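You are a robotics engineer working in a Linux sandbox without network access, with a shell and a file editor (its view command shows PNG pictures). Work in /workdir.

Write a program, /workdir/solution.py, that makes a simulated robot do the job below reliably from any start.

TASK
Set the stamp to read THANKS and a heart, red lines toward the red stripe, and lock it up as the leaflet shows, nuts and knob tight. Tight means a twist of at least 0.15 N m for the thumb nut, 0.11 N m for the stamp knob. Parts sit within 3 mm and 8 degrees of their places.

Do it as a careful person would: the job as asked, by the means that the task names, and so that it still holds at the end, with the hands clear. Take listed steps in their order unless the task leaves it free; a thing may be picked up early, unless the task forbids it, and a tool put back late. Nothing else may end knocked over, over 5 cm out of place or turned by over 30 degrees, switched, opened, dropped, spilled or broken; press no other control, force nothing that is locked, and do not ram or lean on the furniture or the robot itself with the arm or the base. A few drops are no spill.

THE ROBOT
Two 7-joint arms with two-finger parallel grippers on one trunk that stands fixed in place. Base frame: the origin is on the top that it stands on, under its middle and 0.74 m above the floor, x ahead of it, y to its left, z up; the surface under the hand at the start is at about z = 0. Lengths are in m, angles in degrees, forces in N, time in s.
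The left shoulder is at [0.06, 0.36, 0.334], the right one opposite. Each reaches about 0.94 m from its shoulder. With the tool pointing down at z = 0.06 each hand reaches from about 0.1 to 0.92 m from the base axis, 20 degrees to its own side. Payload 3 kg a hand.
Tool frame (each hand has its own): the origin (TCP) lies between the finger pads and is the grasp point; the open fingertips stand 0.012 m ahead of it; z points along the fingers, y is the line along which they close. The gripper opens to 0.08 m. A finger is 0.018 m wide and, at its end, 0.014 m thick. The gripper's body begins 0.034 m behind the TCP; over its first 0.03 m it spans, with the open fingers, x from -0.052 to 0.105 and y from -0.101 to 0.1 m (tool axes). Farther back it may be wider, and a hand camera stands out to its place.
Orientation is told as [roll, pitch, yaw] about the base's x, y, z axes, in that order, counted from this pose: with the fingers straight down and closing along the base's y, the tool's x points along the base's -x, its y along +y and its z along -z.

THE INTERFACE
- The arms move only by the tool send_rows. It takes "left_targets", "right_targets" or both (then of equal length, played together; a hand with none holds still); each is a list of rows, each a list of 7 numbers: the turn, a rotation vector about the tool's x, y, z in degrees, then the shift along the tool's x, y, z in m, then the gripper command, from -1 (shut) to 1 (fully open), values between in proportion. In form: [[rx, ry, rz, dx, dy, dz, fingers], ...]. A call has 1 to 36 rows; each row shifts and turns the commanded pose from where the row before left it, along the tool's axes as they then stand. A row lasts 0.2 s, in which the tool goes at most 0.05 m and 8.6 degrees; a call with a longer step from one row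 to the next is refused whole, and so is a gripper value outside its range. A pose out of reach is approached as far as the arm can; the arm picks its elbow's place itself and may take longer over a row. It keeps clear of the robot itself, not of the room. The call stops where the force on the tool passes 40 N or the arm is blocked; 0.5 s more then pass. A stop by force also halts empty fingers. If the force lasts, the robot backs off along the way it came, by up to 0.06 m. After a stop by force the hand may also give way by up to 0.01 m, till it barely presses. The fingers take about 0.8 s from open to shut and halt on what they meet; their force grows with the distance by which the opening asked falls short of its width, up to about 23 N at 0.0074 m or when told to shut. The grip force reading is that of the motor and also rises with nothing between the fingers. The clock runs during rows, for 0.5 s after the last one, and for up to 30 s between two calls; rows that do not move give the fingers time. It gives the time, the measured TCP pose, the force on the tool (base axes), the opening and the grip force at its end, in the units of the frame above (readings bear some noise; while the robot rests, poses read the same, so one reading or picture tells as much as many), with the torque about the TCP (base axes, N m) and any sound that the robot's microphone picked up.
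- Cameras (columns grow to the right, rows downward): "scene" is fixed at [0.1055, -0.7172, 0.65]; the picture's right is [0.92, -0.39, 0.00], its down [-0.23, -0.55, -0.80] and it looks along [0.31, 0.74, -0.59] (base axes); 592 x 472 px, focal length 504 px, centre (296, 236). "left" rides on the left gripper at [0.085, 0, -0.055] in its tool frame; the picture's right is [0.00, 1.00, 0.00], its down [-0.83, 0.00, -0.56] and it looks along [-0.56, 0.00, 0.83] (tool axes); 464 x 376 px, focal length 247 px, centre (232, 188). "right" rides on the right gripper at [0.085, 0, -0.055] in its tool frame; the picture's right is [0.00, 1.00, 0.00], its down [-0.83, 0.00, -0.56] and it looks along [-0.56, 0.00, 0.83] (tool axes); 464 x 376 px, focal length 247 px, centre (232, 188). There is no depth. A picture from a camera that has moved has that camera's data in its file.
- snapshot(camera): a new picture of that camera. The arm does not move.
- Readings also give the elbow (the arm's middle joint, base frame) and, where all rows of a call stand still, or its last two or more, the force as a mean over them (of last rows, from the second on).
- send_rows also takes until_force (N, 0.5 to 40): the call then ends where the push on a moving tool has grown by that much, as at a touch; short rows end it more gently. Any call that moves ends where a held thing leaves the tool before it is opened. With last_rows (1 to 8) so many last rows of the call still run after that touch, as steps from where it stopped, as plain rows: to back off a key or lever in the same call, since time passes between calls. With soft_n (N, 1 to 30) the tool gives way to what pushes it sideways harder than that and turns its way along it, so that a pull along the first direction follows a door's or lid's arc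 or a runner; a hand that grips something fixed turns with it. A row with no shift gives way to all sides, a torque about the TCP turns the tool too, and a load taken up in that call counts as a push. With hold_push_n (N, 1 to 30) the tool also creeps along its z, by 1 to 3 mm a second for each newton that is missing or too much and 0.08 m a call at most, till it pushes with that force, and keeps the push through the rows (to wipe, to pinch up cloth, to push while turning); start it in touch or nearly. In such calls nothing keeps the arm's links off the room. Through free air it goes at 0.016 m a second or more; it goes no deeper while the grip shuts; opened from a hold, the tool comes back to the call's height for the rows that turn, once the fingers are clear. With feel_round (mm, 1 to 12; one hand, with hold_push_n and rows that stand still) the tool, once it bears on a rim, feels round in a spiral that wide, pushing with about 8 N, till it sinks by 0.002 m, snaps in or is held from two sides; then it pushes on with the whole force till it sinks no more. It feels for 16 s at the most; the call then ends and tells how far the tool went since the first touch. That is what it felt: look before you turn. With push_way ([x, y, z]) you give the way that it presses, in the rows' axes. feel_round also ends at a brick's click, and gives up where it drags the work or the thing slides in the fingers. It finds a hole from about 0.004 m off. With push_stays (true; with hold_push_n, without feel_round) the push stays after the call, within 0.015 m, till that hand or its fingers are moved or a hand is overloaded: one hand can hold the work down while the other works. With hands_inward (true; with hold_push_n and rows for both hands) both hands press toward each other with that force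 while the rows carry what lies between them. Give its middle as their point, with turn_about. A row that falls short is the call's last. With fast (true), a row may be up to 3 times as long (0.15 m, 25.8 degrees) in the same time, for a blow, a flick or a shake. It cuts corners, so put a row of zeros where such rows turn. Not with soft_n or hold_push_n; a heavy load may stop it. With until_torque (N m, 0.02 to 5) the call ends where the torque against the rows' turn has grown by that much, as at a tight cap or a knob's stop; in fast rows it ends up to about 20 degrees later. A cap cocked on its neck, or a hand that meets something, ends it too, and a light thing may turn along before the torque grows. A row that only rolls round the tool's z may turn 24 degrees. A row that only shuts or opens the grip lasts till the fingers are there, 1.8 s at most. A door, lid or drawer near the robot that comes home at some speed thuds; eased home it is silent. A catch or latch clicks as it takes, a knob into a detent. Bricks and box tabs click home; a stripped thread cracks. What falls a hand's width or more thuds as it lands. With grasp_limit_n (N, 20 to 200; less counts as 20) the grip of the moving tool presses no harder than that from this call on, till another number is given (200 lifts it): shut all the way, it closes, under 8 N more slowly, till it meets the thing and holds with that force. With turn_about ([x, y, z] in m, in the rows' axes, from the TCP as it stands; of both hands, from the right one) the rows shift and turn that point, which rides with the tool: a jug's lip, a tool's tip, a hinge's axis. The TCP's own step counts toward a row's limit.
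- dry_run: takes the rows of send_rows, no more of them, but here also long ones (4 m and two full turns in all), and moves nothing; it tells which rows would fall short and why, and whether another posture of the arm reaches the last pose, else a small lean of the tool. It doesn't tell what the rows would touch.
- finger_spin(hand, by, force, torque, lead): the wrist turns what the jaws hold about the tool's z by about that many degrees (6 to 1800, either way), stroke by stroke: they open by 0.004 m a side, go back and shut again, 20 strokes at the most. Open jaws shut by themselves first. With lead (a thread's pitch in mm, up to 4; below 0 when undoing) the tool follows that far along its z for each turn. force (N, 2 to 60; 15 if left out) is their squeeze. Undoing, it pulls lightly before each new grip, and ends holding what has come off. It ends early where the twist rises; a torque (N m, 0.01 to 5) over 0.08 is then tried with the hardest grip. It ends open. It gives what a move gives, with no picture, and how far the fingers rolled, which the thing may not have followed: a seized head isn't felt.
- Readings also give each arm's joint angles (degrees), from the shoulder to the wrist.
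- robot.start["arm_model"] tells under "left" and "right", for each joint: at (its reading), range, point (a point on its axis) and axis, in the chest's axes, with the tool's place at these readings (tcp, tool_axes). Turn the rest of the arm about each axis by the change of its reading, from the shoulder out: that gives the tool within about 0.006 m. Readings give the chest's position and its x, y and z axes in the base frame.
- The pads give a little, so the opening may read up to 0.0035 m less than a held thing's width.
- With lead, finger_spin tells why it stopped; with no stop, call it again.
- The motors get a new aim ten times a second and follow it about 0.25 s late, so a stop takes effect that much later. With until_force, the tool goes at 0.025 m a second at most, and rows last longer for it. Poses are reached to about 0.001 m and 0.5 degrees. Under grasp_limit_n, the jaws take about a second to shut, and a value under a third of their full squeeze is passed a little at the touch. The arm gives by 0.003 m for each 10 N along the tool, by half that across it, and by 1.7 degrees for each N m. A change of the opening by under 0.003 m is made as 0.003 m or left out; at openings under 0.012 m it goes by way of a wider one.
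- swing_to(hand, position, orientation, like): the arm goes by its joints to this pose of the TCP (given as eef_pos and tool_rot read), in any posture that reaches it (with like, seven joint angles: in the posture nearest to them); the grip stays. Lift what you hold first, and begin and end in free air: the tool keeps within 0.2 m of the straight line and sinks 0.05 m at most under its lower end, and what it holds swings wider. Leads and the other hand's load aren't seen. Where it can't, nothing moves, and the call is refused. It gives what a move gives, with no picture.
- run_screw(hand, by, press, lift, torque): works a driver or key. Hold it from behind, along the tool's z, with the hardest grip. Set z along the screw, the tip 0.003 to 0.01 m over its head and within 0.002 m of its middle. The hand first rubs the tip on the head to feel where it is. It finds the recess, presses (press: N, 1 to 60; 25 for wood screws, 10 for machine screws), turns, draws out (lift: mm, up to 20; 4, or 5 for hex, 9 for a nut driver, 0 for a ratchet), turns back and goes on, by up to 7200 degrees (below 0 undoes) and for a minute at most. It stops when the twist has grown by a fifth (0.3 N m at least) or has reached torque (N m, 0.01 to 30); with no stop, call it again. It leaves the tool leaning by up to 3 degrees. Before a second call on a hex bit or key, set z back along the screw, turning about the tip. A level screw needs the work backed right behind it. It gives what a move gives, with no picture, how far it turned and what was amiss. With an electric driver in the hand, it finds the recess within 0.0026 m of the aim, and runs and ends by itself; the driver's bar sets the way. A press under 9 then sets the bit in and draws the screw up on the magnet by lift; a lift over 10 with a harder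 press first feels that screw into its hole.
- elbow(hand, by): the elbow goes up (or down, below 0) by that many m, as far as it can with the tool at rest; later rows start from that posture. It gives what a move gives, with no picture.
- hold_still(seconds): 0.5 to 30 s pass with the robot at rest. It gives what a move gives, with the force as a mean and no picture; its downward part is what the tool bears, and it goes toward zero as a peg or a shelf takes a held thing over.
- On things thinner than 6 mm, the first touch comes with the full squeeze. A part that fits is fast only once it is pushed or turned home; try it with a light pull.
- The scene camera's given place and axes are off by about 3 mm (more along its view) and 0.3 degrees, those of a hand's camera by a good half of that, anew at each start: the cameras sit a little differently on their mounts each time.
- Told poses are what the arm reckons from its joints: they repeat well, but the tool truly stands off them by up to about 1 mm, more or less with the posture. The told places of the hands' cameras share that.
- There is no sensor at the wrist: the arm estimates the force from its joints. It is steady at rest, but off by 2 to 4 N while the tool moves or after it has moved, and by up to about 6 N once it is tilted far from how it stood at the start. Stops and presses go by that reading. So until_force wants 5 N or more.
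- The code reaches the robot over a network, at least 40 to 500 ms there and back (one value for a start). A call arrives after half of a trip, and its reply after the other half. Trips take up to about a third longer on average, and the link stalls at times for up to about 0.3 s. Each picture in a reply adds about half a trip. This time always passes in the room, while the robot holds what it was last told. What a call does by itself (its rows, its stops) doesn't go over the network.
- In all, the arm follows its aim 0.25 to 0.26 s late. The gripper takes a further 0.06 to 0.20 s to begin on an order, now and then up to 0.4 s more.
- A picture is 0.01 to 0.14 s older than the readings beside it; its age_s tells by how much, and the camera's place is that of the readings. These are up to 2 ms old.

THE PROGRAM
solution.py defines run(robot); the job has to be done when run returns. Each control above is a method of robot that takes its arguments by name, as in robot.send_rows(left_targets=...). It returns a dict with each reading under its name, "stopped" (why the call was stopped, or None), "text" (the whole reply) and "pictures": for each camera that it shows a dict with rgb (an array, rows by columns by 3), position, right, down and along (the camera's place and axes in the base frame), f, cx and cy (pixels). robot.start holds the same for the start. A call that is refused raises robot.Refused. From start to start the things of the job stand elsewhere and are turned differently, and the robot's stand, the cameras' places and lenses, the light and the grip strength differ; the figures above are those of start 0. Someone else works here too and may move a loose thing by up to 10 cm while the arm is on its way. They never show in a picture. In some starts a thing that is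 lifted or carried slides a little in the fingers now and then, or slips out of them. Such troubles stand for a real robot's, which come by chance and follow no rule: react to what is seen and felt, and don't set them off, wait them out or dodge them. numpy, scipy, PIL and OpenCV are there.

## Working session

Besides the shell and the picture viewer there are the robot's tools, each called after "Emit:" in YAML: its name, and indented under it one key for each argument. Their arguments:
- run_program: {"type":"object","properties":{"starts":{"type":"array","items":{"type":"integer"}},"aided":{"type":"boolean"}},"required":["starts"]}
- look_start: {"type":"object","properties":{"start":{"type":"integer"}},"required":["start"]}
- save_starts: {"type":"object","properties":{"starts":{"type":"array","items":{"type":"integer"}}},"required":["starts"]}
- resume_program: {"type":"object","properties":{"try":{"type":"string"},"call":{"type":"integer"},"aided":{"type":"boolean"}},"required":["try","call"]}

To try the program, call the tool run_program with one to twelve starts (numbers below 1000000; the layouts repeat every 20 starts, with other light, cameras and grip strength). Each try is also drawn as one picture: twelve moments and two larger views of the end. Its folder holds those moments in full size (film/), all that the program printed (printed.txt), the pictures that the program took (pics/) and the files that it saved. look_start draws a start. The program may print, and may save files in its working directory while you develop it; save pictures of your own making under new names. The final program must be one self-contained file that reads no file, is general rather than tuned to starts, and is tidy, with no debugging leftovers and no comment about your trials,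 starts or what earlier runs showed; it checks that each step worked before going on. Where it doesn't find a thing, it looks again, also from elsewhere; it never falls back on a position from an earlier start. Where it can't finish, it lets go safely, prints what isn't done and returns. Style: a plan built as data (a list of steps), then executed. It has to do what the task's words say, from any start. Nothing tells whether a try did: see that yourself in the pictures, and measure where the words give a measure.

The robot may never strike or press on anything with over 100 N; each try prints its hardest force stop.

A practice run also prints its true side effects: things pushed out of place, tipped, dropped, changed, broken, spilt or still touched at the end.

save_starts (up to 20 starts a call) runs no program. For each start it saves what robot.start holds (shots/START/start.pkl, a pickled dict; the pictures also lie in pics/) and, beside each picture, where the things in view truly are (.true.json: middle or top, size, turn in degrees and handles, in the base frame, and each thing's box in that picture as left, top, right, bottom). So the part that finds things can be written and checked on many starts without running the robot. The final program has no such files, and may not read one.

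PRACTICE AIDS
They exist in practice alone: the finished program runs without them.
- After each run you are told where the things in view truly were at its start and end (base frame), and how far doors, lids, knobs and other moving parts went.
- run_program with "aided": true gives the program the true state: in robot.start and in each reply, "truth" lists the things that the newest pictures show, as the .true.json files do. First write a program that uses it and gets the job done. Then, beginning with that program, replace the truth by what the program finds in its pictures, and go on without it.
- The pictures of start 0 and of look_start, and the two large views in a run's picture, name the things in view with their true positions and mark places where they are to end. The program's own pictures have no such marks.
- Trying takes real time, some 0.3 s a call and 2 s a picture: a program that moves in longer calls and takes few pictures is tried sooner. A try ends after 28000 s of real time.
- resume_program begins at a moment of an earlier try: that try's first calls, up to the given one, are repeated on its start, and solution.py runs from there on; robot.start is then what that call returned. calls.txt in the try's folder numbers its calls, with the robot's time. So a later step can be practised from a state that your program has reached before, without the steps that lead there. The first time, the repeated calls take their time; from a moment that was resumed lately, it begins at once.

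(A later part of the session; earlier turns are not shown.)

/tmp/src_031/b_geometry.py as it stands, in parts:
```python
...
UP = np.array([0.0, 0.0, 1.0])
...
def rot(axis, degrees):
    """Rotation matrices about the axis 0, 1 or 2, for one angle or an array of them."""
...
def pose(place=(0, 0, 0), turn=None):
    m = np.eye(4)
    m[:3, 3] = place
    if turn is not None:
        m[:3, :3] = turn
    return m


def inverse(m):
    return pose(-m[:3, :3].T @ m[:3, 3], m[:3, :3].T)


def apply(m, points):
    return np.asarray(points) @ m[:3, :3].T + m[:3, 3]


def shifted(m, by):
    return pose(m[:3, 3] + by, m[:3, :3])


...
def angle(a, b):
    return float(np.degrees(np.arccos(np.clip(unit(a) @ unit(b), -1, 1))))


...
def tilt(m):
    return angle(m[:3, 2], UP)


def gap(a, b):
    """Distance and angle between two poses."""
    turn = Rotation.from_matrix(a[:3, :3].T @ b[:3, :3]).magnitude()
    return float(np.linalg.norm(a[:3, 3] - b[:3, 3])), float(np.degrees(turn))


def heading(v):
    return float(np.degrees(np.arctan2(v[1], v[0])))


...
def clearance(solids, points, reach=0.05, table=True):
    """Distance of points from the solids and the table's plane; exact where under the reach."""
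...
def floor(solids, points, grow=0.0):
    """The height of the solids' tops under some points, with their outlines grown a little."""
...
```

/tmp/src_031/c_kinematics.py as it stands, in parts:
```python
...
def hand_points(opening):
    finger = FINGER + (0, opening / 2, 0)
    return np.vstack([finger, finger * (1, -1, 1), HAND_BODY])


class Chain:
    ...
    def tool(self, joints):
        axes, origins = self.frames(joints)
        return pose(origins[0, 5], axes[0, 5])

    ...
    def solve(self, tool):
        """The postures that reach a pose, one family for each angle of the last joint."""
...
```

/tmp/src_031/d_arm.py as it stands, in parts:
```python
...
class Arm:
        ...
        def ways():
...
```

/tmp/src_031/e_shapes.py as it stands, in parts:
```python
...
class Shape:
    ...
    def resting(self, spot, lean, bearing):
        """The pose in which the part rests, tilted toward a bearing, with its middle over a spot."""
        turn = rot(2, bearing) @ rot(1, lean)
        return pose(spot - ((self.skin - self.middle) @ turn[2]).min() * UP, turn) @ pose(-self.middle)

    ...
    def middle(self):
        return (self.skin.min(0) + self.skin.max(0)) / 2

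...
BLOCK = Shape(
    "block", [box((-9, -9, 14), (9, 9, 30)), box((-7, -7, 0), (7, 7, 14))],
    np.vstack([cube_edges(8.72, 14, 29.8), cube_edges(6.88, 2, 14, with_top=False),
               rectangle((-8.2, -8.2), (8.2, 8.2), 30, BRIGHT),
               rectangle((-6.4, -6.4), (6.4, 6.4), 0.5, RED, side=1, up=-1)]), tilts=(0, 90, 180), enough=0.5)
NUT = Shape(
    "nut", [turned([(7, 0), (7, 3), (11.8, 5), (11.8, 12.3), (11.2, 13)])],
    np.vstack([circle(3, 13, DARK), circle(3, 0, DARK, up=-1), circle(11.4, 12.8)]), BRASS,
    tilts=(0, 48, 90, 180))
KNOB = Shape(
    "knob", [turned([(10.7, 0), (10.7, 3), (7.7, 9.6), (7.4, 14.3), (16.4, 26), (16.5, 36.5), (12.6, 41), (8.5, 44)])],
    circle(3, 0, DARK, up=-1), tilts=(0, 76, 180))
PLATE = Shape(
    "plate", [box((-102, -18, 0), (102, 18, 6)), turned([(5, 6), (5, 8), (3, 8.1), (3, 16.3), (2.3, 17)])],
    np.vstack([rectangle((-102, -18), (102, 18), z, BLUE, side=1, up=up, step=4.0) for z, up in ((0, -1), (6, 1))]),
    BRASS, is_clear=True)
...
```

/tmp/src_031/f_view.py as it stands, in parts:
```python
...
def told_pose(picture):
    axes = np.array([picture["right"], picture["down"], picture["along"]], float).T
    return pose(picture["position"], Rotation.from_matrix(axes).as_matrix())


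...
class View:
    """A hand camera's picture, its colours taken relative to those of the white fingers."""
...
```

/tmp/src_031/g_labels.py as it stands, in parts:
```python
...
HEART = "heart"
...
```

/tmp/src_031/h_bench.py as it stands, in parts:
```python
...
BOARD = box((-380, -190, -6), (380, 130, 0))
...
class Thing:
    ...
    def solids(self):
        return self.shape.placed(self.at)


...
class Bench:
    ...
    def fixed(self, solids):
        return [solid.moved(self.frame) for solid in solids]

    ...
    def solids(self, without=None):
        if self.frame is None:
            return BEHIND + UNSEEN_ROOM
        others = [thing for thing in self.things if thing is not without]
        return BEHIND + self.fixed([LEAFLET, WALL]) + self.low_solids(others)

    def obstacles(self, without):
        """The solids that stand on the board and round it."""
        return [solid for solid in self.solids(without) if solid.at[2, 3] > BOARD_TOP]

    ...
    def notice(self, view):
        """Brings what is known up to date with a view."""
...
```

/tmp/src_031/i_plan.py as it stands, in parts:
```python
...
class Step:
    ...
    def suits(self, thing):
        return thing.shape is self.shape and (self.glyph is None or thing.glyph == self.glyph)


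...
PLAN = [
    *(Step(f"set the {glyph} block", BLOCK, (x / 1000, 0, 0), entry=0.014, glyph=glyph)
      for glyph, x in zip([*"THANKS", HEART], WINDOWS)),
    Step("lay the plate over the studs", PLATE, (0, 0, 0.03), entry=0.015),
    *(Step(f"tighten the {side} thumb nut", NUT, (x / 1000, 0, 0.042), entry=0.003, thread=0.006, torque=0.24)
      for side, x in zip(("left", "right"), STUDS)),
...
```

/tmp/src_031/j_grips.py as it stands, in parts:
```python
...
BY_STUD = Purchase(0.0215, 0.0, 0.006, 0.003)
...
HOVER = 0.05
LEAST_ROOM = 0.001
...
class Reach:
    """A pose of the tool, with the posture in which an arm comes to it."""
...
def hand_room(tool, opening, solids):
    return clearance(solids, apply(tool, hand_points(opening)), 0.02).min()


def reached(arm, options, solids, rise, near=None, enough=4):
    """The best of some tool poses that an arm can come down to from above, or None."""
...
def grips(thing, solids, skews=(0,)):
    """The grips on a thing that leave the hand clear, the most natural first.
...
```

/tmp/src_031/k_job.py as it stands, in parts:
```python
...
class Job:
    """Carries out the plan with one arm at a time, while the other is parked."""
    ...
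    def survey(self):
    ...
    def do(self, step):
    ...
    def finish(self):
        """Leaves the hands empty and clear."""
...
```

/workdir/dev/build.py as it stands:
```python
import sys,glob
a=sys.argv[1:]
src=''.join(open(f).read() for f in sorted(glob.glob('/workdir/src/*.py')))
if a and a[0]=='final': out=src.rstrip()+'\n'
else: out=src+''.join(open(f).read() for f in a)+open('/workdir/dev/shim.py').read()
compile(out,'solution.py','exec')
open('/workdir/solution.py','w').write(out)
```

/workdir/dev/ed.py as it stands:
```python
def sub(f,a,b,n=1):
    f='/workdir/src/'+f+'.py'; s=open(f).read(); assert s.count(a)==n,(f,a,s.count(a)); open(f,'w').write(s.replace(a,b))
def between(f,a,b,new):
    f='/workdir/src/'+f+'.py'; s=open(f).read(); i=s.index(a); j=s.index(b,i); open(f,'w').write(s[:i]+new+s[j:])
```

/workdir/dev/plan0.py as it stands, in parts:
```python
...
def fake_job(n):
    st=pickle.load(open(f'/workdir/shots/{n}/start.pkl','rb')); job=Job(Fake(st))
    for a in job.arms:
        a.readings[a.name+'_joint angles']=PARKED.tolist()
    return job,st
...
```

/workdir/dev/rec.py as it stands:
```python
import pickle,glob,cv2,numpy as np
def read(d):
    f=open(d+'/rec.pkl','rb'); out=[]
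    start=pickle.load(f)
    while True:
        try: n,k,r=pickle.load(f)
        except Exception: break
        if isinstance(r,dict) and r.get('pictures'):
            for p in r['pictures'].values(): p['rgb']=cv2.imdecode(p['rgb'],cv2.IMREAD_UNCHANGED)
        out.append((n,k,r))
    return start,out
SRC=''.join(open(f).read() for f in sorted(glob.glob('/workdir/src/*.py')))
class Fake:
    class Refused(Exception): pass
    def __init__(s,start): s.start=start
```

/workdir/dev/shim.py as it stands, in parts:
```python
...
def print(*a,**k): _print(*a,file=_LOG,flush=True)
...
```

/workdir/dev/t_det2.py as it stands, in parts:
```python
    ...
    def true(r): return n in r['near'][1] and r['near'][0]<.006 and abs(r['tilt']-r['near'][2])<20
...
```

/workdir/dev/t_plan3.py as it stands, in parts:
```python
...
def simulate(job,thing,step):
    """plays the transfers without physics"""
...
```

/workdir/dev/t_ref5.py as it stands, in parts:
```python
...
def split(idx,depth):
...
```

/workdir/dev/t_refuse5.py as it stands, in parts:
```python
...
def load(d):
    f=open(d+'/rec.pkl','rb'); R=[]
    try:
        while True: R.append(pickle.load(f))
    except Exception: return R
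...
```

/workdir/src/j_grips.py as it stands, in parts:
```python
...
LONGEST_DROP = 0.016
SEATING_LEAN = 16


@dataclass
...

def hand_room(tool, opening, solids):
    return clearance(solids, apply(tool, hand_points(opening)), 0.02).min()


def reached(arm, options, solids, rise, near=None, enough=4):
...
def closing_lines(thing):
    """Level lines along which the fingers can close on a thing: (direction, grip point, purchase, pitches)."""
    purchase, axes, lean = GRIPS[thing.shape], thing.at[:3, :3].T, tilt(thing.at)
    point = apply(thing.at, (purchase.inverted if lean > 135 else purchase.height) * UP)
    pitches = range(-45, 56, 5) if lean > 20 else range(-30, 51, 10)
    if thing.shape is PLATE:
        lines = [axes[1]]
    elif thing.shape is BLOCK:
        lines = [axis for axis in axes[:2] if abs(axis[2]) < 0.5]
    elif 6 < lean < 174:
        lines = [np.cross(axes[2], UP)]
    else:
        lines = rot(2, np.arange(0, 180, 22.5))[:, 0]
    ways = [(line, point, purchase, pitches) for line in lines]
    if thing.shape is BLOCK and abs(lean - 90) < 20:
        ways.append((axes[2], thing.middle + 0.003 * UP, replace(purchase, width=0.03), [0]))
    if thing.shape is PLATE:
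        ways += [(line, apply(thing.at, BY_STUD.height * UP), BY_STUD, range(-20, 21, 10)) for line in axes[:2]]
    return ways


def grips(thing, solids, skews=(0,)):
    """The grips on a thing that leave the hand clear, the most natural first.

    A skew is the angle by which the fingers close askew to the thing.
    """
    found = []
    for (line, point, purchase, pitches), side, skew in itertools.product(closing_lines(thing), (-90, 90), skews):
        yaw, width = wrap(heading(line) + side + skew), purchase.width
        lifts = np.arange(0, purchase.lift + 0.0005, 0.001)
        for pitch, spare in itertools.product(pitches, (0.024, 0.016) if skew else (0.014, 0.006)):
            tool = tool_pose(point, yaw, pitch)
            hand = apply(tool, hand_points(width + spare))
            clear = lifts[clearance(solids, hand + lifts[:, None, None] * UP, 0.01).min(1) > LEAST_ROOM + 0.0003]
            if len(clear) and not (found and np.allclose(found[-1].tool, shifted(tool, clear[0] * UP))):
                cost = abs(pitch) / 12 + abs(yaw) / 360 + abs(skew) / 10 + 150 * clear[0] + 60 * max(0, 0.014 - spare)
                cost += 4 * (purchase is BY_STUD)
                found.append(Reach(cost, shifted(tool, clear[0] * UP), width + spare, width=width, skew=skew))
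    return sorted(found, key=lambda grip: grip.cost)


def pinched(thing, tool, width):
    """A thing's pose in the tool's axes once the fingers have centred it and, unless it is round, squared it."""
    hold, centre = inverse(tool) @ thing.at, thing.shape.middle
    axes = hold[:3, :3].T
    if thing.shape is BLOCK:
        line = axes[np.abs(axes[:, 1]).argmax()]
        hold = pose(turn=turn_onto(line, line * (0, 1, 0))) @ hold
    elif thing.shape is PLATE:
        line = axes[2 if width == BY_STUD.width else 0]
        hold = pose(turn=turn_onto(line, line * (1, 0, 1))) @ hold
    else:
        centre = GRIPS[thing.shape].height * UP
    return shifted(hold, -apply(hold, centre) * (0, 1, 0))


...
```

```bash
cd /workdir && sed -n 1,35p src/c_kinematics.py; cat dev/plan0.py dev/base1.py 2>/dev/null | head -50; cat > dev/recon.py <<'E'
import sys;sys.path.insert(0,'/workdir/dev')
from plan0 import *
import json
def view_of(f,mount,opening=.08):
    j=json.load(open(f[:-4]+'.json')); j['rgb']=cv2.imread(f)[...,::-1]
    cam=told_pose(j); return View(j,cam@inverse(mount),mount,opening)
E
```

```text
# ---------------------------------------------------------------- the arms' build

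UPPER_ARM = np.array([0.0825, 0.0, 0.316])
FOREARM = np.array([-0.0825, 0.0, 0.384])
WRIST_TO_TCP = np.array([-0.088, 0.0, 0.207])
MOST_FOLDED, MOST_ROLLED = 165.0, 114.0
WRIST_FROM_SHOULDER = 0.274
FINGER_TIP = 0.012
HAND_BODY = np.vstack([
    lattice((-0.025, -0.101, -0.045), (0.025, 0.101, -0.034), 0.013),
    lattice((-0.052, -0.101, -0.11), (0.034, 0.101, -0.045), 0.022),
    lattice((0.03, -0.008, -0.075), (0.07, 0.008, -0.055), 0.02),
    lattice((0.068, -0.016, -0.08), (0.102, 0.016, -0.05), 0.016)])
FINGER = np.vstack([
    lattice((-0.009, 0.0, -0.008), (0.009, 0.014, FINGER_TIP), 0.005),
    lattice((-0.01, 0.004, -0.022), (0.01, 0.02, -0.012), 0.01),
    lattice((-0.011, 0.008, -0.034), (0.011, 0.027, -0.026), 0.01)])
# Balls that cover the links: (link, x, y, z, radius); link 0 is the foot, 5 the hand.
BALLS = np.array(
    [(0, 0, 0, z, r) for z, r in ((-0.29, 0.095), (-0.2, 0.07), (-0.1, 0.07), (0, 0.085))]
    + [(1, 0, 0, 0.11, 0.06), (1, 0, 0, 0.21, 0.06), (1, 0.0825, 0, 0.316, 0.085)]
    + [(2, -0.0825, 0, z, 0.06) for z in (0.1, 0.19)]
    + [(3, 0, 0, -0.09, 0.06), (3, 0, 0, 0, 0.075)]
    + [(4, -0.088, 0, z, r) for z, r in ((-0.035, 0.064), (0.01, 0.058), (0.065, 0.052))]
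    + [(5, 0, y, -0.072, 0.036) for y in (-0.075, -0.0375, 0, 0.0375, 0.075)]
    + [(5, 0.087, 0, -0.06, 0.024)])
LINK_OF, RADII, WRIST_BALL = BALLS[:, 0].astype(int), BALLS[:, 4], 10
MAST = box((-60, -60, 0), (60, 60, 1000))
PLINTH = turned([(98, 0), (98, 155)])


def hand_points(opening):
    finger = FINGER + (0, opening / 2, 0)
    return np.vstack([finger, finger * (1, -1, 1), HAND_BODY])
import sys;sys.path.insert(0,'/workdir/dev')
from data import *
import pickle,time
def fake_job(n):
    st=pickle.load(open(f'/workdir/shots/{n}/start.pkl','rb')); job=Job(Fake(st))
    for a in job.arms:
        a.readings[a.name+'_joint angles']=PARKED.tolist()
    return job,st
def lying(shape,x,y,yaw,lean,level=.006):
    R=rot(2,yaw)@rot(1,lean); z=level-((shape.skin-shape.middle)@R[2]).min()
    return pose((x,y,z),R)@pose(-shape.middle)
import numpy as np, time
from scipy.spatial.transform import Rotation as Rot
np.set_printoptions(precision=4,suppress=True,linewidth=200)
R0=np.diag([-1.,1.,-1.])
LOG=open('log.txt','w')
def log(*a): print(*a,file=LOG,flush=True)
def rpy2R(r): return Rot.from_euler('xyz',r,degrees=True).as_matrix()@R0
def R2rpy(R): return Rot.from_matrix(R@R0).as_euler('xyz',degrees=True)
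class A:
    def __init__(s,robot,h):
        s.r=robot; s.h=h; s.last=robot.start; s.w=s.last[h+'_width']; s.sync()
    def meas(s): return np.array(s.last[s.h+'_eef_pos']),rpy2R(s.last[s.h+'_tool_rot'])
    def sync(s): s.p,s.R=s.meas()
    def rep(s,tag):
        l=s.last;h=s.h
        log(tag,'cmd',s.p,'is',l[h+'_eef_pos'],l[h+'_tool_rot'],'F',l[h+'_contact_force'],'T',l[h+'_torque'],'w',l[h+'_width'],l[h+'_grasp_force'],'J',np.round(l[h+'_joint angles']).astype(int).tolist(),'t',l['clock'])
        extra=[x for x in l['text'].split('\n') if not x.startswith(('left_','right_','chest','clock','right joints','left joints'))]
        if extra: log('    TEXT',extra)
    def swing(s,p,rpy,like=None):
        kw={} if like is None else dict(like=like)
        s.last=s.r.swing_to(hand=s.h,position=list(map(float,p)),orientation=list(map(float,rpy)),**kw); s.p=np.array(p,float); s.R=rpy2R(rpy); s.rep('swing')
    def go(s,p=None,rpy=None,w=None,step=0.04,d=None,pad=0,tag='go',quiet=False,**kw):
        p0,Ra=s.p,s.R; Rb=Ra if rpy is None else rpy2R(rpy); p=np.array(p0 if p is None else p,float)
        if d is not None: p=p+np.array(d)/1000
        if w is not None: s.w=w
        g=float(np.clip(s.w/0.04-1,-1,1))
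        rv=Rot.from_matrix(Ra.T@Rb).as_rotvec()
        n=int(max(1,np.ceil(np.linalg.norm(p-p0)/step),np.ceil(np.degrees(np.linalg.norm(rv))/8)))
        rows=[];Rc=Ra
        for i in range(n):
            rows.append([*np.degrees(rv/n),*(Rc.T@(p-p0)/n),g]); Rc=Rc@Rot.from_rotvec(rv/n).as_matrix()
        rows=[[float(x) for x in r] for r in rows]+[[0,0,0,0,0,0,g]]*pad
        s.last=s.r.send_rows(**{s.h+'_targets':rows},**kw)
        s.p,s.R=p,Rb
        if not quiet: s.rep(tag)
        if s.last['stopped'] or 'hold_push_n' in kw or 'soft_n' in kw: s.sync()
        return s.last
    def call(s,name,**kw):
        s.last=getattr(s.r,name)(hand=s.h,**kw); s.rep(name+str(kw)); s.sync(); s.w=s.last[s.h+'_width']; return s.last
```

```bash
cd /workdir && head -20 dev/data.py; cat > /tmp/t564.py <<'E'
import sys;sys.path.insert(0,'/workdir/dev')
from recon import *
job,st=fake_job(4); b=job.bench; b.frame=pose((.353,-.04,.006),rot(2,-90))
P='/workdir/runs/032_start564/pics/'
m=job.arms[0].told_mount
for n in (344,347,354,357,364,367,376,379,387,389,397,400,408,429):
    v=view_of(P+f'{n}_left.png',m); b.notice(v)
    nut=[t for t in b.things if t.shape is NUT]; kn=[t for t in b.things if t.shape is KNOB]
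    s=f"{n} "+' '.join(f"{t.shape.name}{(t.middle*1000).round(1)}" for t in b.things if t.shape in(NUT,KNOB))
    if n in (347,357,367,379,389,400,429):
        gs=[g for g in grips(nut[0],b.solids()) if gap(g.tool,v.tool)[1]<9]
        for g in gs[:2]:
            s+=f"\n    open {g.opening:.3f} z{g.tool[2,3]:.3f} room by height: "+' '.join(f"{1000*hand_room(shifted(g.tool,h/1000*UP),g.opening,kn[0].solids):.1f}" for h in range(0,36,3))
    print(s)
E
OMP_NUM_THREADS=1 python3 /tmp/t564.py
```

```text
import sys;sys.path.insert(0,'/workdir/dev')
from rec import *
exec(SRC)
np.set_printoptions(precision=4,suppress=True,linewidth=200)
def pictures(d):
    """yields dict(pic, arm, tool, width, truth(all known so far), seen, n) for each snapshot"""
    st,calls=read(d); rd=dict(st); out=[]; known={}
    mounts={a:inverse(pose(st[a+'_eef_pos'],Rotation.from_euler('xyz',st[a+'_tool_rot'],degrees=True).as_matrix()@DOWNWARD))@told_pose(st['pictures'][a]) for a in('left','right')}
    for i,(n,k,r) in enumerate(calls):
        if not isinstance(r,dict): continue
        if n=='snapshot':
            a=k['camera']
            if a=='scene': continue
            p=r['pictures'][a]
            out.append(dict(pic=p,arm=a,tool=pose(rd[a+'_eef_pos'],Rotation.from_euler('xyz',rd[a+'_tool_rot'],degrees=True).as_matrix()@DOWNWARD),mount=mounts[a],width=rd[a+'_width'],seen=r.get('truth',[]),n=i+1,dir=d))
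        else: rd.update(r)
    return st,out
def overlay(view,items,centre=None,half=.03,sz=400,margin=2.5):
    uv=view.project(np.array(centre)); d=(np.array(centre)-view.eye)@view.camera[:3,2]; r=half*view.focal/max(d,.01); k=sz/2/r
    M=np.array([[k,0,sz/2-uv[0]*k+.5*k-.5],[0,k,sz/2-uv[1]*k+.5*k-.5]])
344 knob[ 277.4 -353.8   28. ] nut[ 241.7 -319.9   12.5]
347 knob[ 276.9 -355.3   28. ] nut[ 241.9 -321.    12.5]
    open 0.038 z0.023 room by height: 2.7 1.1 -0.2 -2.0 -2.9 -3.3 -3.3 -3.3 -2.4 -0.9 1.1 3.6
354 knob[ 276.4 -354.4   28. ] nut[ 241.1 -320.7   12.5]
357 knob[ 276.4 -354.4   28. ] nut[ 245.2 -318.8   12.5]
    open 0.038 z0.023 room by height: 2.2 1.1 -0.7 -1.6 -2.8 -4.4 -4.5 -4.5 -4.5 -3.1 -0.5 3.2
364 knob[ 276.7 -354.5   28. ] nut[ 241.3 -320.7   12.5]
367 knob[ 277.2 -355.2   28. ] nut[ 242.1 -320.9   12.5]
    open 0.030 z0.023 room by height: 2.5 2.5 3.1 2.9 1.8 1.0 1.0 1.0 0.9 2.3 4.3 7.0
376 knob[ 276.7 -353.7   28. ] nut[ 241.3 -319.7   12.5]
379 knob[ 277.  -355.1   28. ] nut[ 241.5 -320.7   12.5]
    open 0.038 z0.022 room by height: 4.0 1.7 -0.3 -1.5 -2.9 -2.9 -3.0 -3.0 -2.0 -0.6 0.9 2.4
387 knob[ 277.2 -356.    28. ] nut[ 241.1 -320.7   12.5]
389 knob[ 277.2 -356.    28. ] nut[ 245.1 -318.7   12.5]
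    open 0.038 z0.023 room by height: 3.7 3.0 1.2 0.4 -0.8 -2.5 -2.5 -2.5 -2.5 -1.2 1.5 5.1
397 knob[ 277.3 -356.3   28. ] nut[ 241.2 -320.9   12.5]
400 knob[ 277.8 -356.8   28. ] nut[ 242.1 -321.    12.5]
    open 0.038 z0.023 room by height: 2.0 2.0 1.2 0.9 -0.4 -1.5 -1.5 -1.5 -1.5 -0.2 2.3 5.3
408 knob[ 277.5 -355.5   28. ] nut[ 241.6 -319.8   12.5]
429 knob[ 277.5 -355.5   28. ] nut[ 244.8 -318.6   12.5]
    open 0.030 z0.022 room by height: 2.4 2.4 2.5 3.5 3.5 2.5 1.7 1.5 1.5 1.5 2.6 5.2
```

```bash
cd /workdir; python3 - <<'E'
import json
T=json.load(open('shots/14/pics/000_scene.true.json'))['things']
for t in T[:4]: print({k:v for k,v in t.items() if k!='box'})
E
cat dev/rec.py | head -20; python3 - <<'E'
import sys;sys.path.insert(0,'/workdir/dev')
import glob,json
for n in range(20):
    names={}
    for s in [n]+list(range(100+n,200,20)):
        for f in glob.glob(f'/workdir/shots/{s}/pics/*.true.json'):
            for t in json.load(open(f))['things']:
                if any(k in t['name'] for k in('block','nut','knob','plate','frame')): names[(t['name'],round(t['centre'][0]*50),round(t['centre'][1]*50))]=t
    print(n,len(names),end='; ')
E
```

```text
{'name': 'letter k block', 'centre': [0.437, 0.385, 0.021], 'size': [0.018, 0.018, 0.03], 'yaw': 151.0, 'tilt': 0, 'foot_top_z': [0.006, 0.036]}
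{'name': 'heart block', 'centre': [0.421, 0.476, 0.009], 'size': [0.018, 0.018, 0.03], 'yaw': 158.0, 'tilt': 90, 'foot_top_z': [0.0, 0.018]}
{'name': 'letter a block', 'centre': [0.307, 0.403, 0.021], 'size': [0.018, 0.018, 0.03], 'yaw': 179.0, 'tilt': 0, 'foot_top_z': [0.006, 0.036]}
{'name': 'letter s block', 'centre': [0.342, 0.091, 0.021], 'size': [0.018, 0.018, 0.03], 'yaw': -139.0, 'tilt': 0, 'foot_top_z': [0.006, 0.036]}
import pickle,glob,cv2,numpy as np
def read(d):
    f=open(d+'/rec.pkl','rb'); out=[]
    start=pickle.load(f)
    while True:
        try: n,k,r=pickle.load(f)
        except Exception: break
        if isinstance(r,dict) and r.get('pictures'):
            for p in r['pictures'].values(): p['rgb']=cv2.imdecode(p['rgb'],cv2.IMREAD_UNCHANGED)
        out.append((n,k,r))
    return start,out
SRC=''.join(open(f).read() for f in sorted(glob.glob('/workdir/src/*.py')))
class Fake:
    class Refused(Exception): pass
    def __init__(s,start): s.start=start
0 14; 1 14; 2 14; 3 14; 4 14; 5 14; 6 14; 7 14; 8 14; 9 14; 10 14; 11 14; 12 14; 13 14; 14 14; 15 14; 16 14; 17 14; 18 14; 19 14; 
```

```bash
cd /workdir && python3 - <<'E'
import sys;sys.path.insert(0,'dev')
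from ed import *
sub('j_grips','''def hand_room(tool, opening, solids):
    return clearance(solids, apply(tool, hand_points(opening)), 0.02).min()
''','''def hand_room(tool, opening, solids):
    """Clearance of the hand at a pose and on its way straight down to it."""
    return clearance(solids, apply(tool, hand_points(opening)) + WAY_DOWN, 0.02).min()
''')
sub('j_grips','''SEATING_LEAN = 16
''','''SEATING_LEAN = 16
WAY_DOWN = np.linspace(0, 0.03, 5)[:, None, None] * UP
''')
sub('j_grips','''            hand = apply(tool, hand_points(width + spare))
            clear = lifts[clearance(solids, hand + lifts[:, None, None] * UP, 0.01).min(1) > LEAST_ROOM + 0.0003]
            if len(clear) and not (found and np.allclose(found[-1].tool, shifted(tool, clear[0] * UP))):
                cost = abs(pitch) / 12 + abs(yaw) / 360 + abs(skew) / 10 + 150 * clear[0] + 60 * max(0, 0.014 - spare)
                cost += 4 * (purchase is BY_STUD)
                found.append(Reach(cost, shifted(tool, clear[0] * UP), width + spare, width=width, skew=skew))
''','''            hand = apply(tool, hand_points(width + spare))
            clear = lifts[clearance(solids, hand + lifts[:, None, None] * UP, 0.01).min(1) > LEAST_ROOM + 0.0003]
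            if not len(clear):
                continue
            tool = shifted(tool, clear[0] * UP)
            is_known = found and np.allclose(found[-1].tool, tool)
            if not is_known and hand_room(tool, width + spare, solids) > LEAST_ROOM:
                cost = abs(pitch) / 12 + abs(yaw) / 360 + abs(skew) / 10 + 150 * clear[0] + 60 * max(0, 0.014 - spare)
                found.append(Reach(cost + 4 * (purchase is BY_STUD), tool, width + spare, width=width, skew=skew))
''')
E
cat > dev/t_mc.py <<'E'
"""t_mc.py SEED COUNT [shapes]: parts displaced as by a drop or by someone; prints those that the planner can't place"""
import sys;sys.path.insert(0,'/workdir/dev')
from t_plan3 import *
import glob
@cache
def full_layout(n):
    T={}
    for s in [n]+list(range(100+n,200,20)):
        for f in glob.glob(f'/workdir/shots/{s}/pics/*.true.json'):
            for t in json.load(open(f))['things']:
                if any(k in t['name'] for k in('block','nut','knob','plate','frame')): T[(t['name'],round(t['centre'][0]*50),round(t['centre'][1]*50))]=t
    return list(T.values())
def scene(n,i,rng):
    job,st=fake_job(n); b=job.bench; L=full_layout(n)
    b.frame=pose((*[t for t in L if 'frame' in t['name']][0]['centre'][:2],.006),rot(2,-90))
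    T=[]
    for t in L:
        nm=t['name']
        if 'frame' in nm: continue
        sh=BLOCK if 'block' in nm else NUT if 'nut' in nm else KNOB if 'knob' in nm else PLATE
        lean=min(sh.tilts,key=lambda a:abs(a-t['tilt'])) if sh is not PLATE else 0
        at=sh.resting(np.r_[t['centre'][:2],max(0,t['foot_top_z'][0])],lean,t['yaw'])
        g=None if sh is not BLOCK else HEART if 'heart' in nm else nm.split()[1].upper()
        T.append(Thing(sh,at,.001,g,1.0))
    b.things=T
    def pick(step):
        home=apply(b.frame,step.place)
        return min((t for t in T if t.is_loose and step.suits(t)),key=lambda t:np.linalg.norm(t.middle-home))
    for step in PLAN[:i]:
        t=pick(step); t.at=shifted(b.frame@pose(step.place),-step.thread*UP); t.is_loose=False
    return job,pick(PLAN[i])
P={BLOCK:(.3,.65,.05),NUT:(.45,.1,.2,.25),KNOB:(.2,.7,.1),PLATE:(1,)}
def case(seed,only=None):
    rng=np.random.default_rng(seed); n=int(rng.integers(20))
    i=int(rng.integers(11)) if not only else int(rng.choice({'b':range(7),'p':[7],'n':[8,9],'k':[10]}[rng.choice(list(only))]))
    job,th=scene(n,i,rng); b=job.bench; sh=th.shape; kind=rng.choice(['drop','move','way'],p=(.4,.35,.25)); m0=th.middle
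    for _ in range(500):
        lean=rng.choice(sh.tilts,p=P[sh]) if kind!='move' else min(sh.tilts,key=lambda a:abs(a-tilt(th.at)))
        if kind=='drop': p=m0[:2]+rng.normal(0,.02,2)
        elif kind=='move': p=m0[:2]+rot(2,rng.uniform(0,360))[:2,0]*rng.uniform(.02,.1)
        else: p=m0[:2]+rng.uniform()*(apply(b.frame,PLAN[i].place)-m0)[:2]+rng.normal(0,.015,2)
        level=floor(b.fixed([BOARD]),np.r_[p,0][None])[0]
        at=sh.resting(np.r_[p,level],lean,rng.uniform(0,360))
        if clearance(b.solids(th)+b.plinths,shifted(pose(apply(at,sh.middle)),(0,0,0))[None,:3,3],table=False).min()>0 and clearance(b.solids(th)+b.plinths,apply(at,sh.skin)+.0005*UP,table=False).min()>0: break
    else: return None
    th.at=at
    return job,th,PLAN[i],f"{seed} L{n} s{i} {sh.name} {kind} t{lean} fr{(apply(inverse(b.frame),th.middle)*1000).round()[:2]} base{th.middle.round(3)} gap{1000*clearance(b.obstacles(th),apply(at,sh.skin),table=False).min():.0f}"
if __name__=='__main__':
    a=sys.argv[1]
    seeds=map(int,a.split(',')) if ',' in a else range(int(a),int(a)+int(sys.argv[2]))
    for seed in seeds:
        c=case(seed,sys.argv[3] if len(sys.argv)>3 else None)
        if c: print(c[3],simulate(*c[:3]),flush=True)
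E
export OMP_NUM_THREADS=1; (timeout 560 python3 dev/t_mc.py 0 400 > /tmp/mc_a.txt 2>&1 &); timeout 560 python3 dev/t_mc.py 1000 400 > /tmp/mc_b.txt 2>&1; cat /tmp/mc_a.txt /tmp/mc_b.txt | wc -l; grep -h -E 'FAIL|LOOP|Error' /tmp/mc_[ab].txt | cut -c1-200
```

```text
149
14 L3 s9 nut drop t90 fr[401. -79.] base[ 0.274 -0.441  0.012] gap50  FAIL
1045 L14 s9 nut drop t90 fr[392. -58.] base[ 0.345 -0.332  0.012] gap32  FAIL
```

```bash
cd /workdir && python3 - <<'E'
import sys;sys.path.insert(0,'dev')
from ed import *
sub('j_grips','''    if thing.shape is BLOCK and abs(lean - 90) < 20:
        ways.append((axes[2], thing.middle + 0.003 * UP, replace(purchase, width=0.03), [0]))
''','''    if thing.shape in (BLOCK, NUT) and abs(lean - 90) < 20:
        end_to_end = replace(purchase, width=2 * thing.shape.middle[2])
        ways.append((axes[2], thing.middle + 0.003 * UP, end_to_end, [0]))
''')
sub('j_grips','''    """A thing's pose in the tool's axes once the fingers have centred it and, unless it is round, squared it."""''',
'''    """A thing's pose in the tool's axes once the fingers have centred it and, if they meet flats, squared it."""''')
sub('j_grips','''    if thing.shape is BLOCK:
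        line = axes[np.abs(axes[:, 1]).argmax()]''','''    if thing.shape is BLOCK or abs(axes[2, 1]) > 0.8:
        line = axes[np.abs(axes[:, 1]).argmax()]''')
E
export OMP_NUM_THREADS=1; python3 dev/t_mc.py 14,1045; (timeout 500 python3 dev/t_mc.py 2000 400 n > /tmp/mc_a.txt 2>&1 &); timeout 500 python3 dev/t_mc.py 3000 400 nk > /tmp/mc_b.txt 2>&1; cat /tmp/mc_a.txt /tmp/mc_b.txt | wc -l; grep -h -E 'FAIL|LOOP|Error' /tmp/mc_[ab].txt | cut -c1-200
```

```text
14 L3 s9 nut drop t90 fr[401. -79.] base[ 0.274 -0.441  0.012] gap50  FAIL
1045 L14 s9 nut drop t90 fr[392. -58.] base[ 0.345 -0.332  0.012] gap32  l0>0(t90,14s) l15>27(t48,6s) r45>3(t0,1s)
77
```

```bash
cd /workdir && cat dev/x_log.py; cat dev/shim.py; sed -n 1,30p dev/x_mech.py
```

```text
# ======== development logging
import time as _t2
def _truth(job,thing):
    T=[t for t in job.arms[0].robot.last.get('truth',[]) if thing.shape.name in t['name'] and not 'frame' in t['name']]
    t=min(T,key=lambda t:np.linalg.norm(thing.middle-t['centre']),default=None)
    if t is None: return ''
    e=(thing.middle-t['centre'])*1000
    return f"| {t['name']} err(tool) {(e@job.arm.tool[:3,:3]).round(1)} tilt {tilt(thing.at):.1f}/{t['tilt']} yaw {heading(thing.at[:3,0]):.1f}/{t['yaw']}"
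def _wrap(cls,name,after=None):
    f=getattr(cls,name)
    def g(self,*a,**k):
        t=_t2.process_time()
        if not after: print('>',name,*[getattr(x,'title',None) or getattr(getattr(x,'shape',None),'name','') for x in a])
        r=f(self,*a,**k)
        if after: print(f'< {name} cpu{_t2.process_time()-t:.1f}',after(self,r,*a))
        return r
    setattr(cls,name,g)
def _desc(t): return f"{t.glyph or t.shape.name}@{t.middle.round(3).tolist()}t{tilt(t.at):.0f}".replace(' ','')
for _n in('take','seat','set_down','put_back','screw_down','secure','recover','do'): _wrap(Job,_n)
_wrap(Job,'shows_in_place',lambda s,r,*a:r)
_wrap(Bench,'stud_offset',lambda s,r,*a:(r*1000).round(1))
_wrap(Job,'survey',lambda s,r:' '.join(map(_desc,s.bench.things))+f' frame {s.bench.frame[:3,3]}')
_wrap(Job,'find',lambda s,r,st:_desc(r)+_truth(s,r))
_wrap(Job,'choose_grip',lambda s,r,*a:f"{r.arm.name} cost{r.cost:.1f} open{r.opening:.3f} z{r.tool[2,3]:.4f} lean{angle(r.tool[:3,2],-UP):.0f}")
_wrap(Job,'look',lambda s,r:f"n{len(s.bench.things)}")
_wrap(Job,'look_at_hold',lambda s,r:f"{(s.hold[:3,3]*1000).round(1)} ax{np.degrees(np.arcsin(s.hold[:2,2])).round(1)} {_truth(s,s.held)}")
_wrap(Bench,'refit_frame',lambda s,r,*a:f"{s.frame[:3,3]} {heading(s.frame[:3,0]):.2f}")
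_mh=measured_hold
def measured_hold(*a):
    h,s=_mh(*a); print(f'  hold support {s:.2f} moved {((h-a[1])[:3,3]*1000).round(1)} {gap(h,a[1])[1]:.1f}deg'); return h,s

# ======== development shim (not part of the final program)
import pickle as _pk, time as _tm, traceback as _tb
_LOG=open('log.txt','w'); _REC=open('rec.pkl','wb'); _print=print
np.set_printoptions(precision=4,suppress=True,linewidth=200)
def print(*a,**k): _print(*a,file=_LOG,flush=True)
class _Spy:
    def __init__(s,r):
        s.r=r; s.start=r.start; s.Refused=r.Refused; s.n=0; s.last=r.start
        if 'left' not in s.start['pictures'] or 'right' not in s.start['pictures']:
            s.start=dict(r.start); s.start.update(r.hold_still(seconds=0.5)); s.start['pictures']={c:r.snapshot(camera=c)['pictures'][c] for c in('left','right','scene')}
        _pk.dump(s.start,_REC)
    def __getattr__(s,name):
        def f(**k):
            s.n+=1
            h=k.get('hand') or k.get('camera') or ('left' if 'left_targets' in k else 'right')
            o={a:b for a,b in k.items() if a not in('hand','left_targets','right_targets','position','orientation','like','camera')}
            try: r=getattr(s.r,name)(**k)
            except s.r.Refused as e:
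                print(f'  #{s.n} {name} {h} REFUSED {e}',np.round(k.get('position',[]),3),np.round(k.get('like',[]))); _pk.dump((name,k,str(e)),_REC); _REC.flush(); raise
            s.last=r
            q=dict(r)
            if q.get('pictures'): q['pictures']={c:dict(p,rgb=cv2.imencode('.png',np.asarray(p['rgb']))[1]) for c,p in q['pictures'].items()}
            _pk.dump((name,k,q),_REC); _REC.flush()
            if h+'_eef_pos' in r:
                ex=[x[:150] for x in r['text'].split('\n') if not x.startswith(('left_','right_','chest','clock','right joints','left joints'))]
                J=np.round(r[h+'_joint angles']).astype(int).tolist()
                dj=f" dJ{np.abs(np.array(r[h+'_joint angles'])-k['like']).max():.0f}" if 'like' in k else ''
                print(f"  #{s.n} {name} {h[0]} t{r['clock']:.0f} {r[h+'_eef_pos']} {r[h+'_tool_rot']} F{r[h+'_contact_force']} w{r[h+'_width']} J{J}{dj}".replace(', ',','),o or '',ex or '')
            else: print(f'  #{s.n} {name} {h}')
            return r
        return f
_run=run
def run(robot):
    t=_tm.time()
    try: _run(_Spy(robot))
    except Exception:
        print(_tb.format_exc()); _print('CRASH',_tb.format_exc()[-400:])
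    print('real time',_tm.time()-t,'cpu',_tm.process_time())
def run(robot):
    L,R=setup(robot)
    fr=np.array([.4034,.0093,0])
    S=Solids(MAST+[box(pose((.5465,.01,0),rot(1,27)),(0.03,0,.15),(.06,.43,.3)),box(pose(fr),(0,0,.03),(.04,.21,.06))])
    rise(R); R.travel(PARKED,S); R=L
    def pick(p,yaw,z,op):
        T=tool_pose((p[0],p[1],z),yaw); H=shifted(T,(0,0,.06))
        goto(R,H,S,T); R.grip(op); R.look(); R.move(T,step=.02); R.grip(0); print('width',R.width); R.move(shifted(H,(0,0,.03))); R.look()
    def put(p,yaw,z,**k):
        T=tool_pose((p[0],p[1],z),yaw); H=shifted(T,(0,0,.04))
        goto(R,H,S,T); R.look(); R.move(shifted(T,(0,0,.016))); R.look()
        print('PUT',R.line(shifted(T,(0,0,-.004)),step=.002,until_force=6)); R.look()
    def spin(name,tq):
        for i in range(5):
            r=R.call('finger_spin',hand=R.name,by=1800,lead=1.0,torque=tq);R.look();print(tr(robot,name))
            if r['stopped']: break
        R.aim=R.tool; R.opening=R.width
    pick((.328,-.305),0,.042,.055)
    for dy in (.002,.001,0):
        put(fr+(0,dy,0),0,.078); print(dy,tr(robot,'knob'))
        if dy: R.move(shifted(R.aim,(0,0,.03)))
    spin('knob',.15)
    R.grip(0)
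    for i in range(16):
        R.line(R.aim@pose(turn=rot(2,1.5)),rests=2); R.look()
        print('TQ',R.reading('torque'),R.reading('tool_rot')[2],tr(robot,'knob')[0]['yaw'],tr(robot,'frame')[0]['yaw'])
        if abs(R.reading('torque')[2])>.45: break
    R.grip(.055); R.move(shifted(R.aim,(0,0,.07))); R.look()
```

```bash
cd /workdir && cat > /tmp/why.py <<'E'
import sys;sys.path.insert(0,'/workdir/dev')
from t_mc import *
job,th,step,desc=case(int(sys.argv[1]),sys.argv[2] if len(sys.argv)>2 else None); b=job.bench; print(desc,'axis heading',round(heading(th.at[:3,2])))
for sk in [(0,),(-15,15),(-30,30)]:
    gs=grips(th,b.solids(),sk); print('skew',sk,len(gs),'grips')
    n=0
    for g in gs:
        rs=[reached(a,[g],b.solids(),HOVER) for a in job.arms]
        if any(rs) or len(gs)<12:
            n+=1
            if n<8: print('  ',f"w{g.width:.3f} op{g.opening:.3f} z{g.tool[2,3]:.3f} yaw{heading(-g.tool[:3,0]):.0f} lean{angle(g.tool[:3,2],-UP):.0f}",[bool(r) for r in rs],[len(a.chain.solve(g.tool)) for a in job.arms])
E
OMP_NUM_THREADS=1 python3 /tmp/why.py 14; sed -n 60,107p src/c_kinematics.py
```

```text
14 L3 s9 nut drop t90 fr[401. -79.] base[ 0.274 -0.441  0.012] gap50 axis heading -163
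skew (0,) 2 grips
   w0.013 op0.027 z0.015 yaw-73 lean0 [False, False] [0, 0]
   w0.013 op0.027 z0.015 yaw107 lean0 [False, False] [0, 0]
skew (-15, 15) 4 grips
   w0.013 op0.037 z0.015 yaw-88 lean0 [False, False] [0, 0]
   w0.013 op0.037 z0.015 yaw92 lean0 [False, False] [0, 0]
   w0.013 op0.037 z0.020 yaw-58 lean0 [False, False] [0, 0]
   w0.013 op0.037 z0.020 yaw122 lean0 [False, False] [0, 0]
skew (-30, 30) 4 grips
   w0.013 op0.037 z0.015 yaw77 lean0 [False, False] [0, 0]
   w0.013 op0.037 z0.015 yaw-103 lean0 [False, False] [0, 0]
   w0.013 op0.037 z0.020 yaw-43 lean0 [False, False] [0, 0]
   w0.013 op0.037 z0.020 yaw137 lean0 [False, False] [0, 0]
        origins = [root, root, elbow, centre, centre, centre + wrist @ WRIST_TO_TCP]
        return np.stack(axes, 1), np.stack(origins, 1)

    def tool(self, joints):
        axes, origins = self.frames(joints)
        return pose(origins[0, 5], axes[0, 5])

    def balls(self, joints):
        axes, origins = self.frames(joints)
        return origins[:, LINK_OF] + np.einsum("nbij,bj->nbi", axes[:, LINK_OF], BALLS[:, 1:4])

    def margin(self, joints):
        return np.minimum(joints - self.low, self.high - joints)

    def solve(self, tool):
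        """The postures that reach a pose, one family for each angle of the last joint."""
        q7 = np.arange(self.low[6] + 2, self.high[6], 2.0) * self.signs[6]
        wrist = tool[:3, :3] @ rot(2, -q7)
        line = tool[:3, 3] - wrist @ WRIST_TO_TCP - self.shoulder
        a, b = np.linalg.norm(UPPER_ARM), np.linalg.norm(FOREARM)
        cosine = ((line ** 2).sum(1) - a * a - b * b) / (2 * a * b)
        q4 = np.degrees(np.arccos(np.clip(cosine, -1, 1))) + angle(UPPER_ARM, FOREARM)
        u = rot(1, -q4) @ UPPER_ARM + FOREARM
        w = np.einsum("nji,nj->ni", wrist, line)
        sine = -w[:, 1] / u[:, 0]
        real = (np.abs(cosine) < 1) & (np.abs(sine) < 1)
        q4, q7, u, w, wrist = q4[real], q7[real], u[real], w[real], wrist[real]
        found = []
        first = np.degrees(np.arcsin(sine[real]))
        for q5 in (first, 180 - first):
            q6 = np.degrees(np.arctan2(u[:, 0] * np.cos(np.radians(q5)), u[:, 2])
                            - np.arctan2(w[:, 0], w[:, 2]))
            m = wrist @ rot(1, -q6) @ rot(2, -q5) @ rot(1, -q4)
            q1 = np.degrees(np.arctan2(m[:, 1, 2], m[:, 0, 2]))
            q2 = np.degrees(np.arccos(np.clip(m[:, 2, 2], -1, 1)))
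            q3 = np.degrees(np.arctan2(m[:, 2, 1], -m[:, 2, 0]))
            found.append(np.stack([q1, q2, q3, q4, q5, q6, q7], 1))
            found.append(np.stack([q1 + 180, -q2, q3 + 180, q4, q5, q6, q7], 1))
        joints = wrap(np.vstack(found) * self.signs, self.low)
        is_cramped = (joints[:, 3] > 160) & (np.abs(joints[:, 4]) > 50)
        return joints[(self.margin(joints).min(1) > 2) & ~is_cramped]

    def strain(self, joints):
        """How awkward postures are: near the joints' ends, or wound up."""
        tight = np.maximum(0, 1 - self.margin(joints) / (20, 20, 20, 9, 20, 20, 25)) ** 2
        wound = (joints[:, [0, 2, 4]] / (200, 110, 100)) ** 2
        return 3 * tight.sum(1) + wound.sum(1) + 2 * (joints[:, 3] < 45)
```

```bash
cd /workdir && python3 - <<'E'
import sys;sys.path.insert(0,'dev')
from ed import *
sub('j_grips','''        ways.append((axes[2], thing.middle + 0.003 * UP, end_to_end, [0]))
''','''        ways.append((axes[2], thing.middle + 0.003 * UP, end_to_end, pitches if thing.shape is NUT else [0]))
''')
E
export OMP_NUM_THREADS=1; python3 dev/t_mc.py 14,1045
cat > dev/x_rest.py <<'E'


# ======== dev: go on with a resumed job from step FIRST, the earlier parts being in place
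def run(robot):
    job=Job(robot)
    try:
        job.survey(); b=job.bench
        for step in PLAN[:FIRST]:
            at=shifted(b.frame@pose(step.place),-step.thread*UP)
            b.things=[t for t in b.things if np.linalg.norm(t.middle-apply(at,step.shape.middle))>.012 or not t.is_loose]
            b.things.append(Thing(step.shape,at,.001,step.glyph,1.0,False))
        b.things=[t for t in b.things if not t.is_loose or abs(apply(inverse(b.frame),t.middle)[:2]/(.11,.025)).max()>1]
        for step in PLAN[FIRST:LAST]:
            job.do(step); print('done:',step.title)
    finally:
        job.finish()
E
grep -n -E ' (33[0-9]|34[0-9]) |^(33|34)[0-9] ' runs/032_start214/calls.txt | tr '\n' ';' | cut -c1-900; echo; sed -n '330,395p' runs/032_start564/calls.txt | awk '{printf "%s:%s ",$1,$4}' | cut -c1-200; sed -n '286,306p' runs/032_start564/calls.txt | awk '{printf "%s:%s ",$1,$4}'
```

```text
14 L3 s9 nut drop t90 fr[401. -79.] base[ 0.274 -0.441  0.012] gap50  l40>0(t90,39s) l25>17(t48,10s) l45>3(t0,1s)
1045 L14 s9 nut drop t90 fr[392. -58.] base[ 0.345 -0.332  0.012] gap32  l0>0(t90,22s) l15>27(t48,6s) r45>3(t0,1s)
330:330 740.2 s swing_to;331:331 740.2 s snapshot;332:332 747.3 s send_rows;333:333 748.1 s send_rows;334:334 748.9 s swing_to;335:335 749.0 s snapshot;336:336 756.3 s send_rows;337:337 757.0 s send_rows;338:338 757.9 s swing_to;339:339 757.9 s snapshot;340:340 765.9 s send_rows;341:341 766.7 s send_rows;342:342 767.5 s swing_to;343:343 767.6 s snapshot;344:344 774.9 s send_rows;345:345 775.7 s send_rows;346:346 776.5 s swing_to;347:347 776.6 s snapshot;348:348 783.8 s send_rows;349:349 784.5 s send_rows;

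330:snapshot 331:swing_to 332:swing_to 333:snapshot 334:send_rows 335:send_rows 336:send_rows 337:send_rows 338:send_rows 339:swing_to 340:swing_to 341:snapshot 342:swing_to 343:snapshot 344:send_rows
286:send_rows 287:finger_spin 288:send_rows 289:finger_spin 290:send_rows 291:send_rows 292:snapshot 293:swing_to 294:snapshot 295:swing_to 296:snapshot 297:send_rows 298:send_rows 299:swing_to 300:snapshot 301:swing_to 302:swing_to 303:snapshot 304:send_rows 305:send_rows 306:send_rows 
```

```bash
cd /workdir && echo 'FIRST,LAST=9,10' > /tmp/first.py && python3 dev/build.py dev/x_log.py /tmp/first.py dev/x_rest.py; export OMP_NUM_THREADS=1; nohup timeout 2400 python3 dev/t_mc.py 4000 1000 > /tmp/mc_c.txt 2>&1 &
```

```text
(no output)
```

Emit:
resume_program:
  try: "032_start214"
  call: 333
  aided: true

```text
start 214: the program ran to its end; ended at 782 s after 32 calls; force stops 0; side effects: none; picture: runs/033_start214/film.png
truly, at the start (base frame, m): letter k block middle [0.437, 0.385, 0.021], turned 151.0 degrees; heart block middle [0.421, 0.475, 0.009], turned 158.0 degrees; letter a block middle [0.307, 0.403, 0.021], turned 178.0 degrees; letter s block middle [0.342, 0.091, 0.021], turned -139.0 degrees; letter t block middle [0.48, -0.067, 0.021], turned 13.0 degrees; letter n block middle [0.239, 0.016, 0.021], turned 81.0 degrees; letter h block middle [0.276, 0.054, 0.021], turned -102.0 degrees; locking plate middle [0.449, -0.23, 0.024], turned -91.0 degrees; thumb nut middle [0.346, -0.12, 0.013], turned -136.0 degrees; thumb nut middle [0.336, -0.333, 0.007], turned -88.0 degrees; stamp knob middle [0.389, -0.295, 0.021], turned -68.0 degrees; letter e block middle [0.458, 0.241, 0.021], turned -90.0 degrees; stamp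 leaflet middle [0.643, 0.06, 0.133], turned -90.0 degrees; letter r block middle [0.318, 0.365, 0.021], turned 0.0 degrees; stamp frame middle [0.403, 0.06, 0.029], turned -90.0 degrees; stamp parts board middle [0.373, 0.06, 0.008], turned -90.0 degrees
truly, at the end (base frame, m): letter k block middle [0.403, 0.037, 0.021], turned -91.0 degrees; heart block middle [0.403, -0.004, 0.021], turned -90.0 degrees; letter a block middle [0.404, 0.08, 0.021], turned -90.0 degrees; letter s block middle [0.403, 0.017, 0.021], turned -90.0 degrees; letter t block middle [0.404, 0.122, 0.021], turned -90.0 degrees; letter n block middle [0.403, 0.059, 0.021], turned -90.0 degrees; letter h block middle [0.404, 0.101, 0.021], turned -91.0 degrees; locking plate middle [0.403, 0.059, 0.044], turned -91.0 degrees; thumb nut middle [0.404, 0.147, 0.049], turned -159.0 degrees; thumb nut middle [0.335, -0.334, 0.007], turned -84.0 degrees; stamp knob middle [0.388, -0.296, 0.021], turned -76.0 degrees; teal stitched napkin middle [0.336, 0.652, 0.001], its own corners [[0.468, 0.53, 0.001], [0.459, 0.774, 0.002], [0.213, 0.768, 0.001], [0.221, 0.524, 0.003]], 100% lying open; letter r block middle [0.318, 0.365, 0.021], turned 0.0 degrees
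CRASH ent call last):
  File "solution.py", line 2005, in run
    try: _run(_Spy(robot))
         ~~~~^^^^^^^^^^^^^
  File "solution.py", line 1960, in run
    job.survey(); b=job.bench
    ~~~~~~~~~~^^
  File "solution.py", line 1936, in g
    r=f(self,*a,**k)
  File "solution.py", line 1618, in survey
    raise NotFound("the frame is not to be found")
<run_path>.NotFound: the frame is not to be found
```

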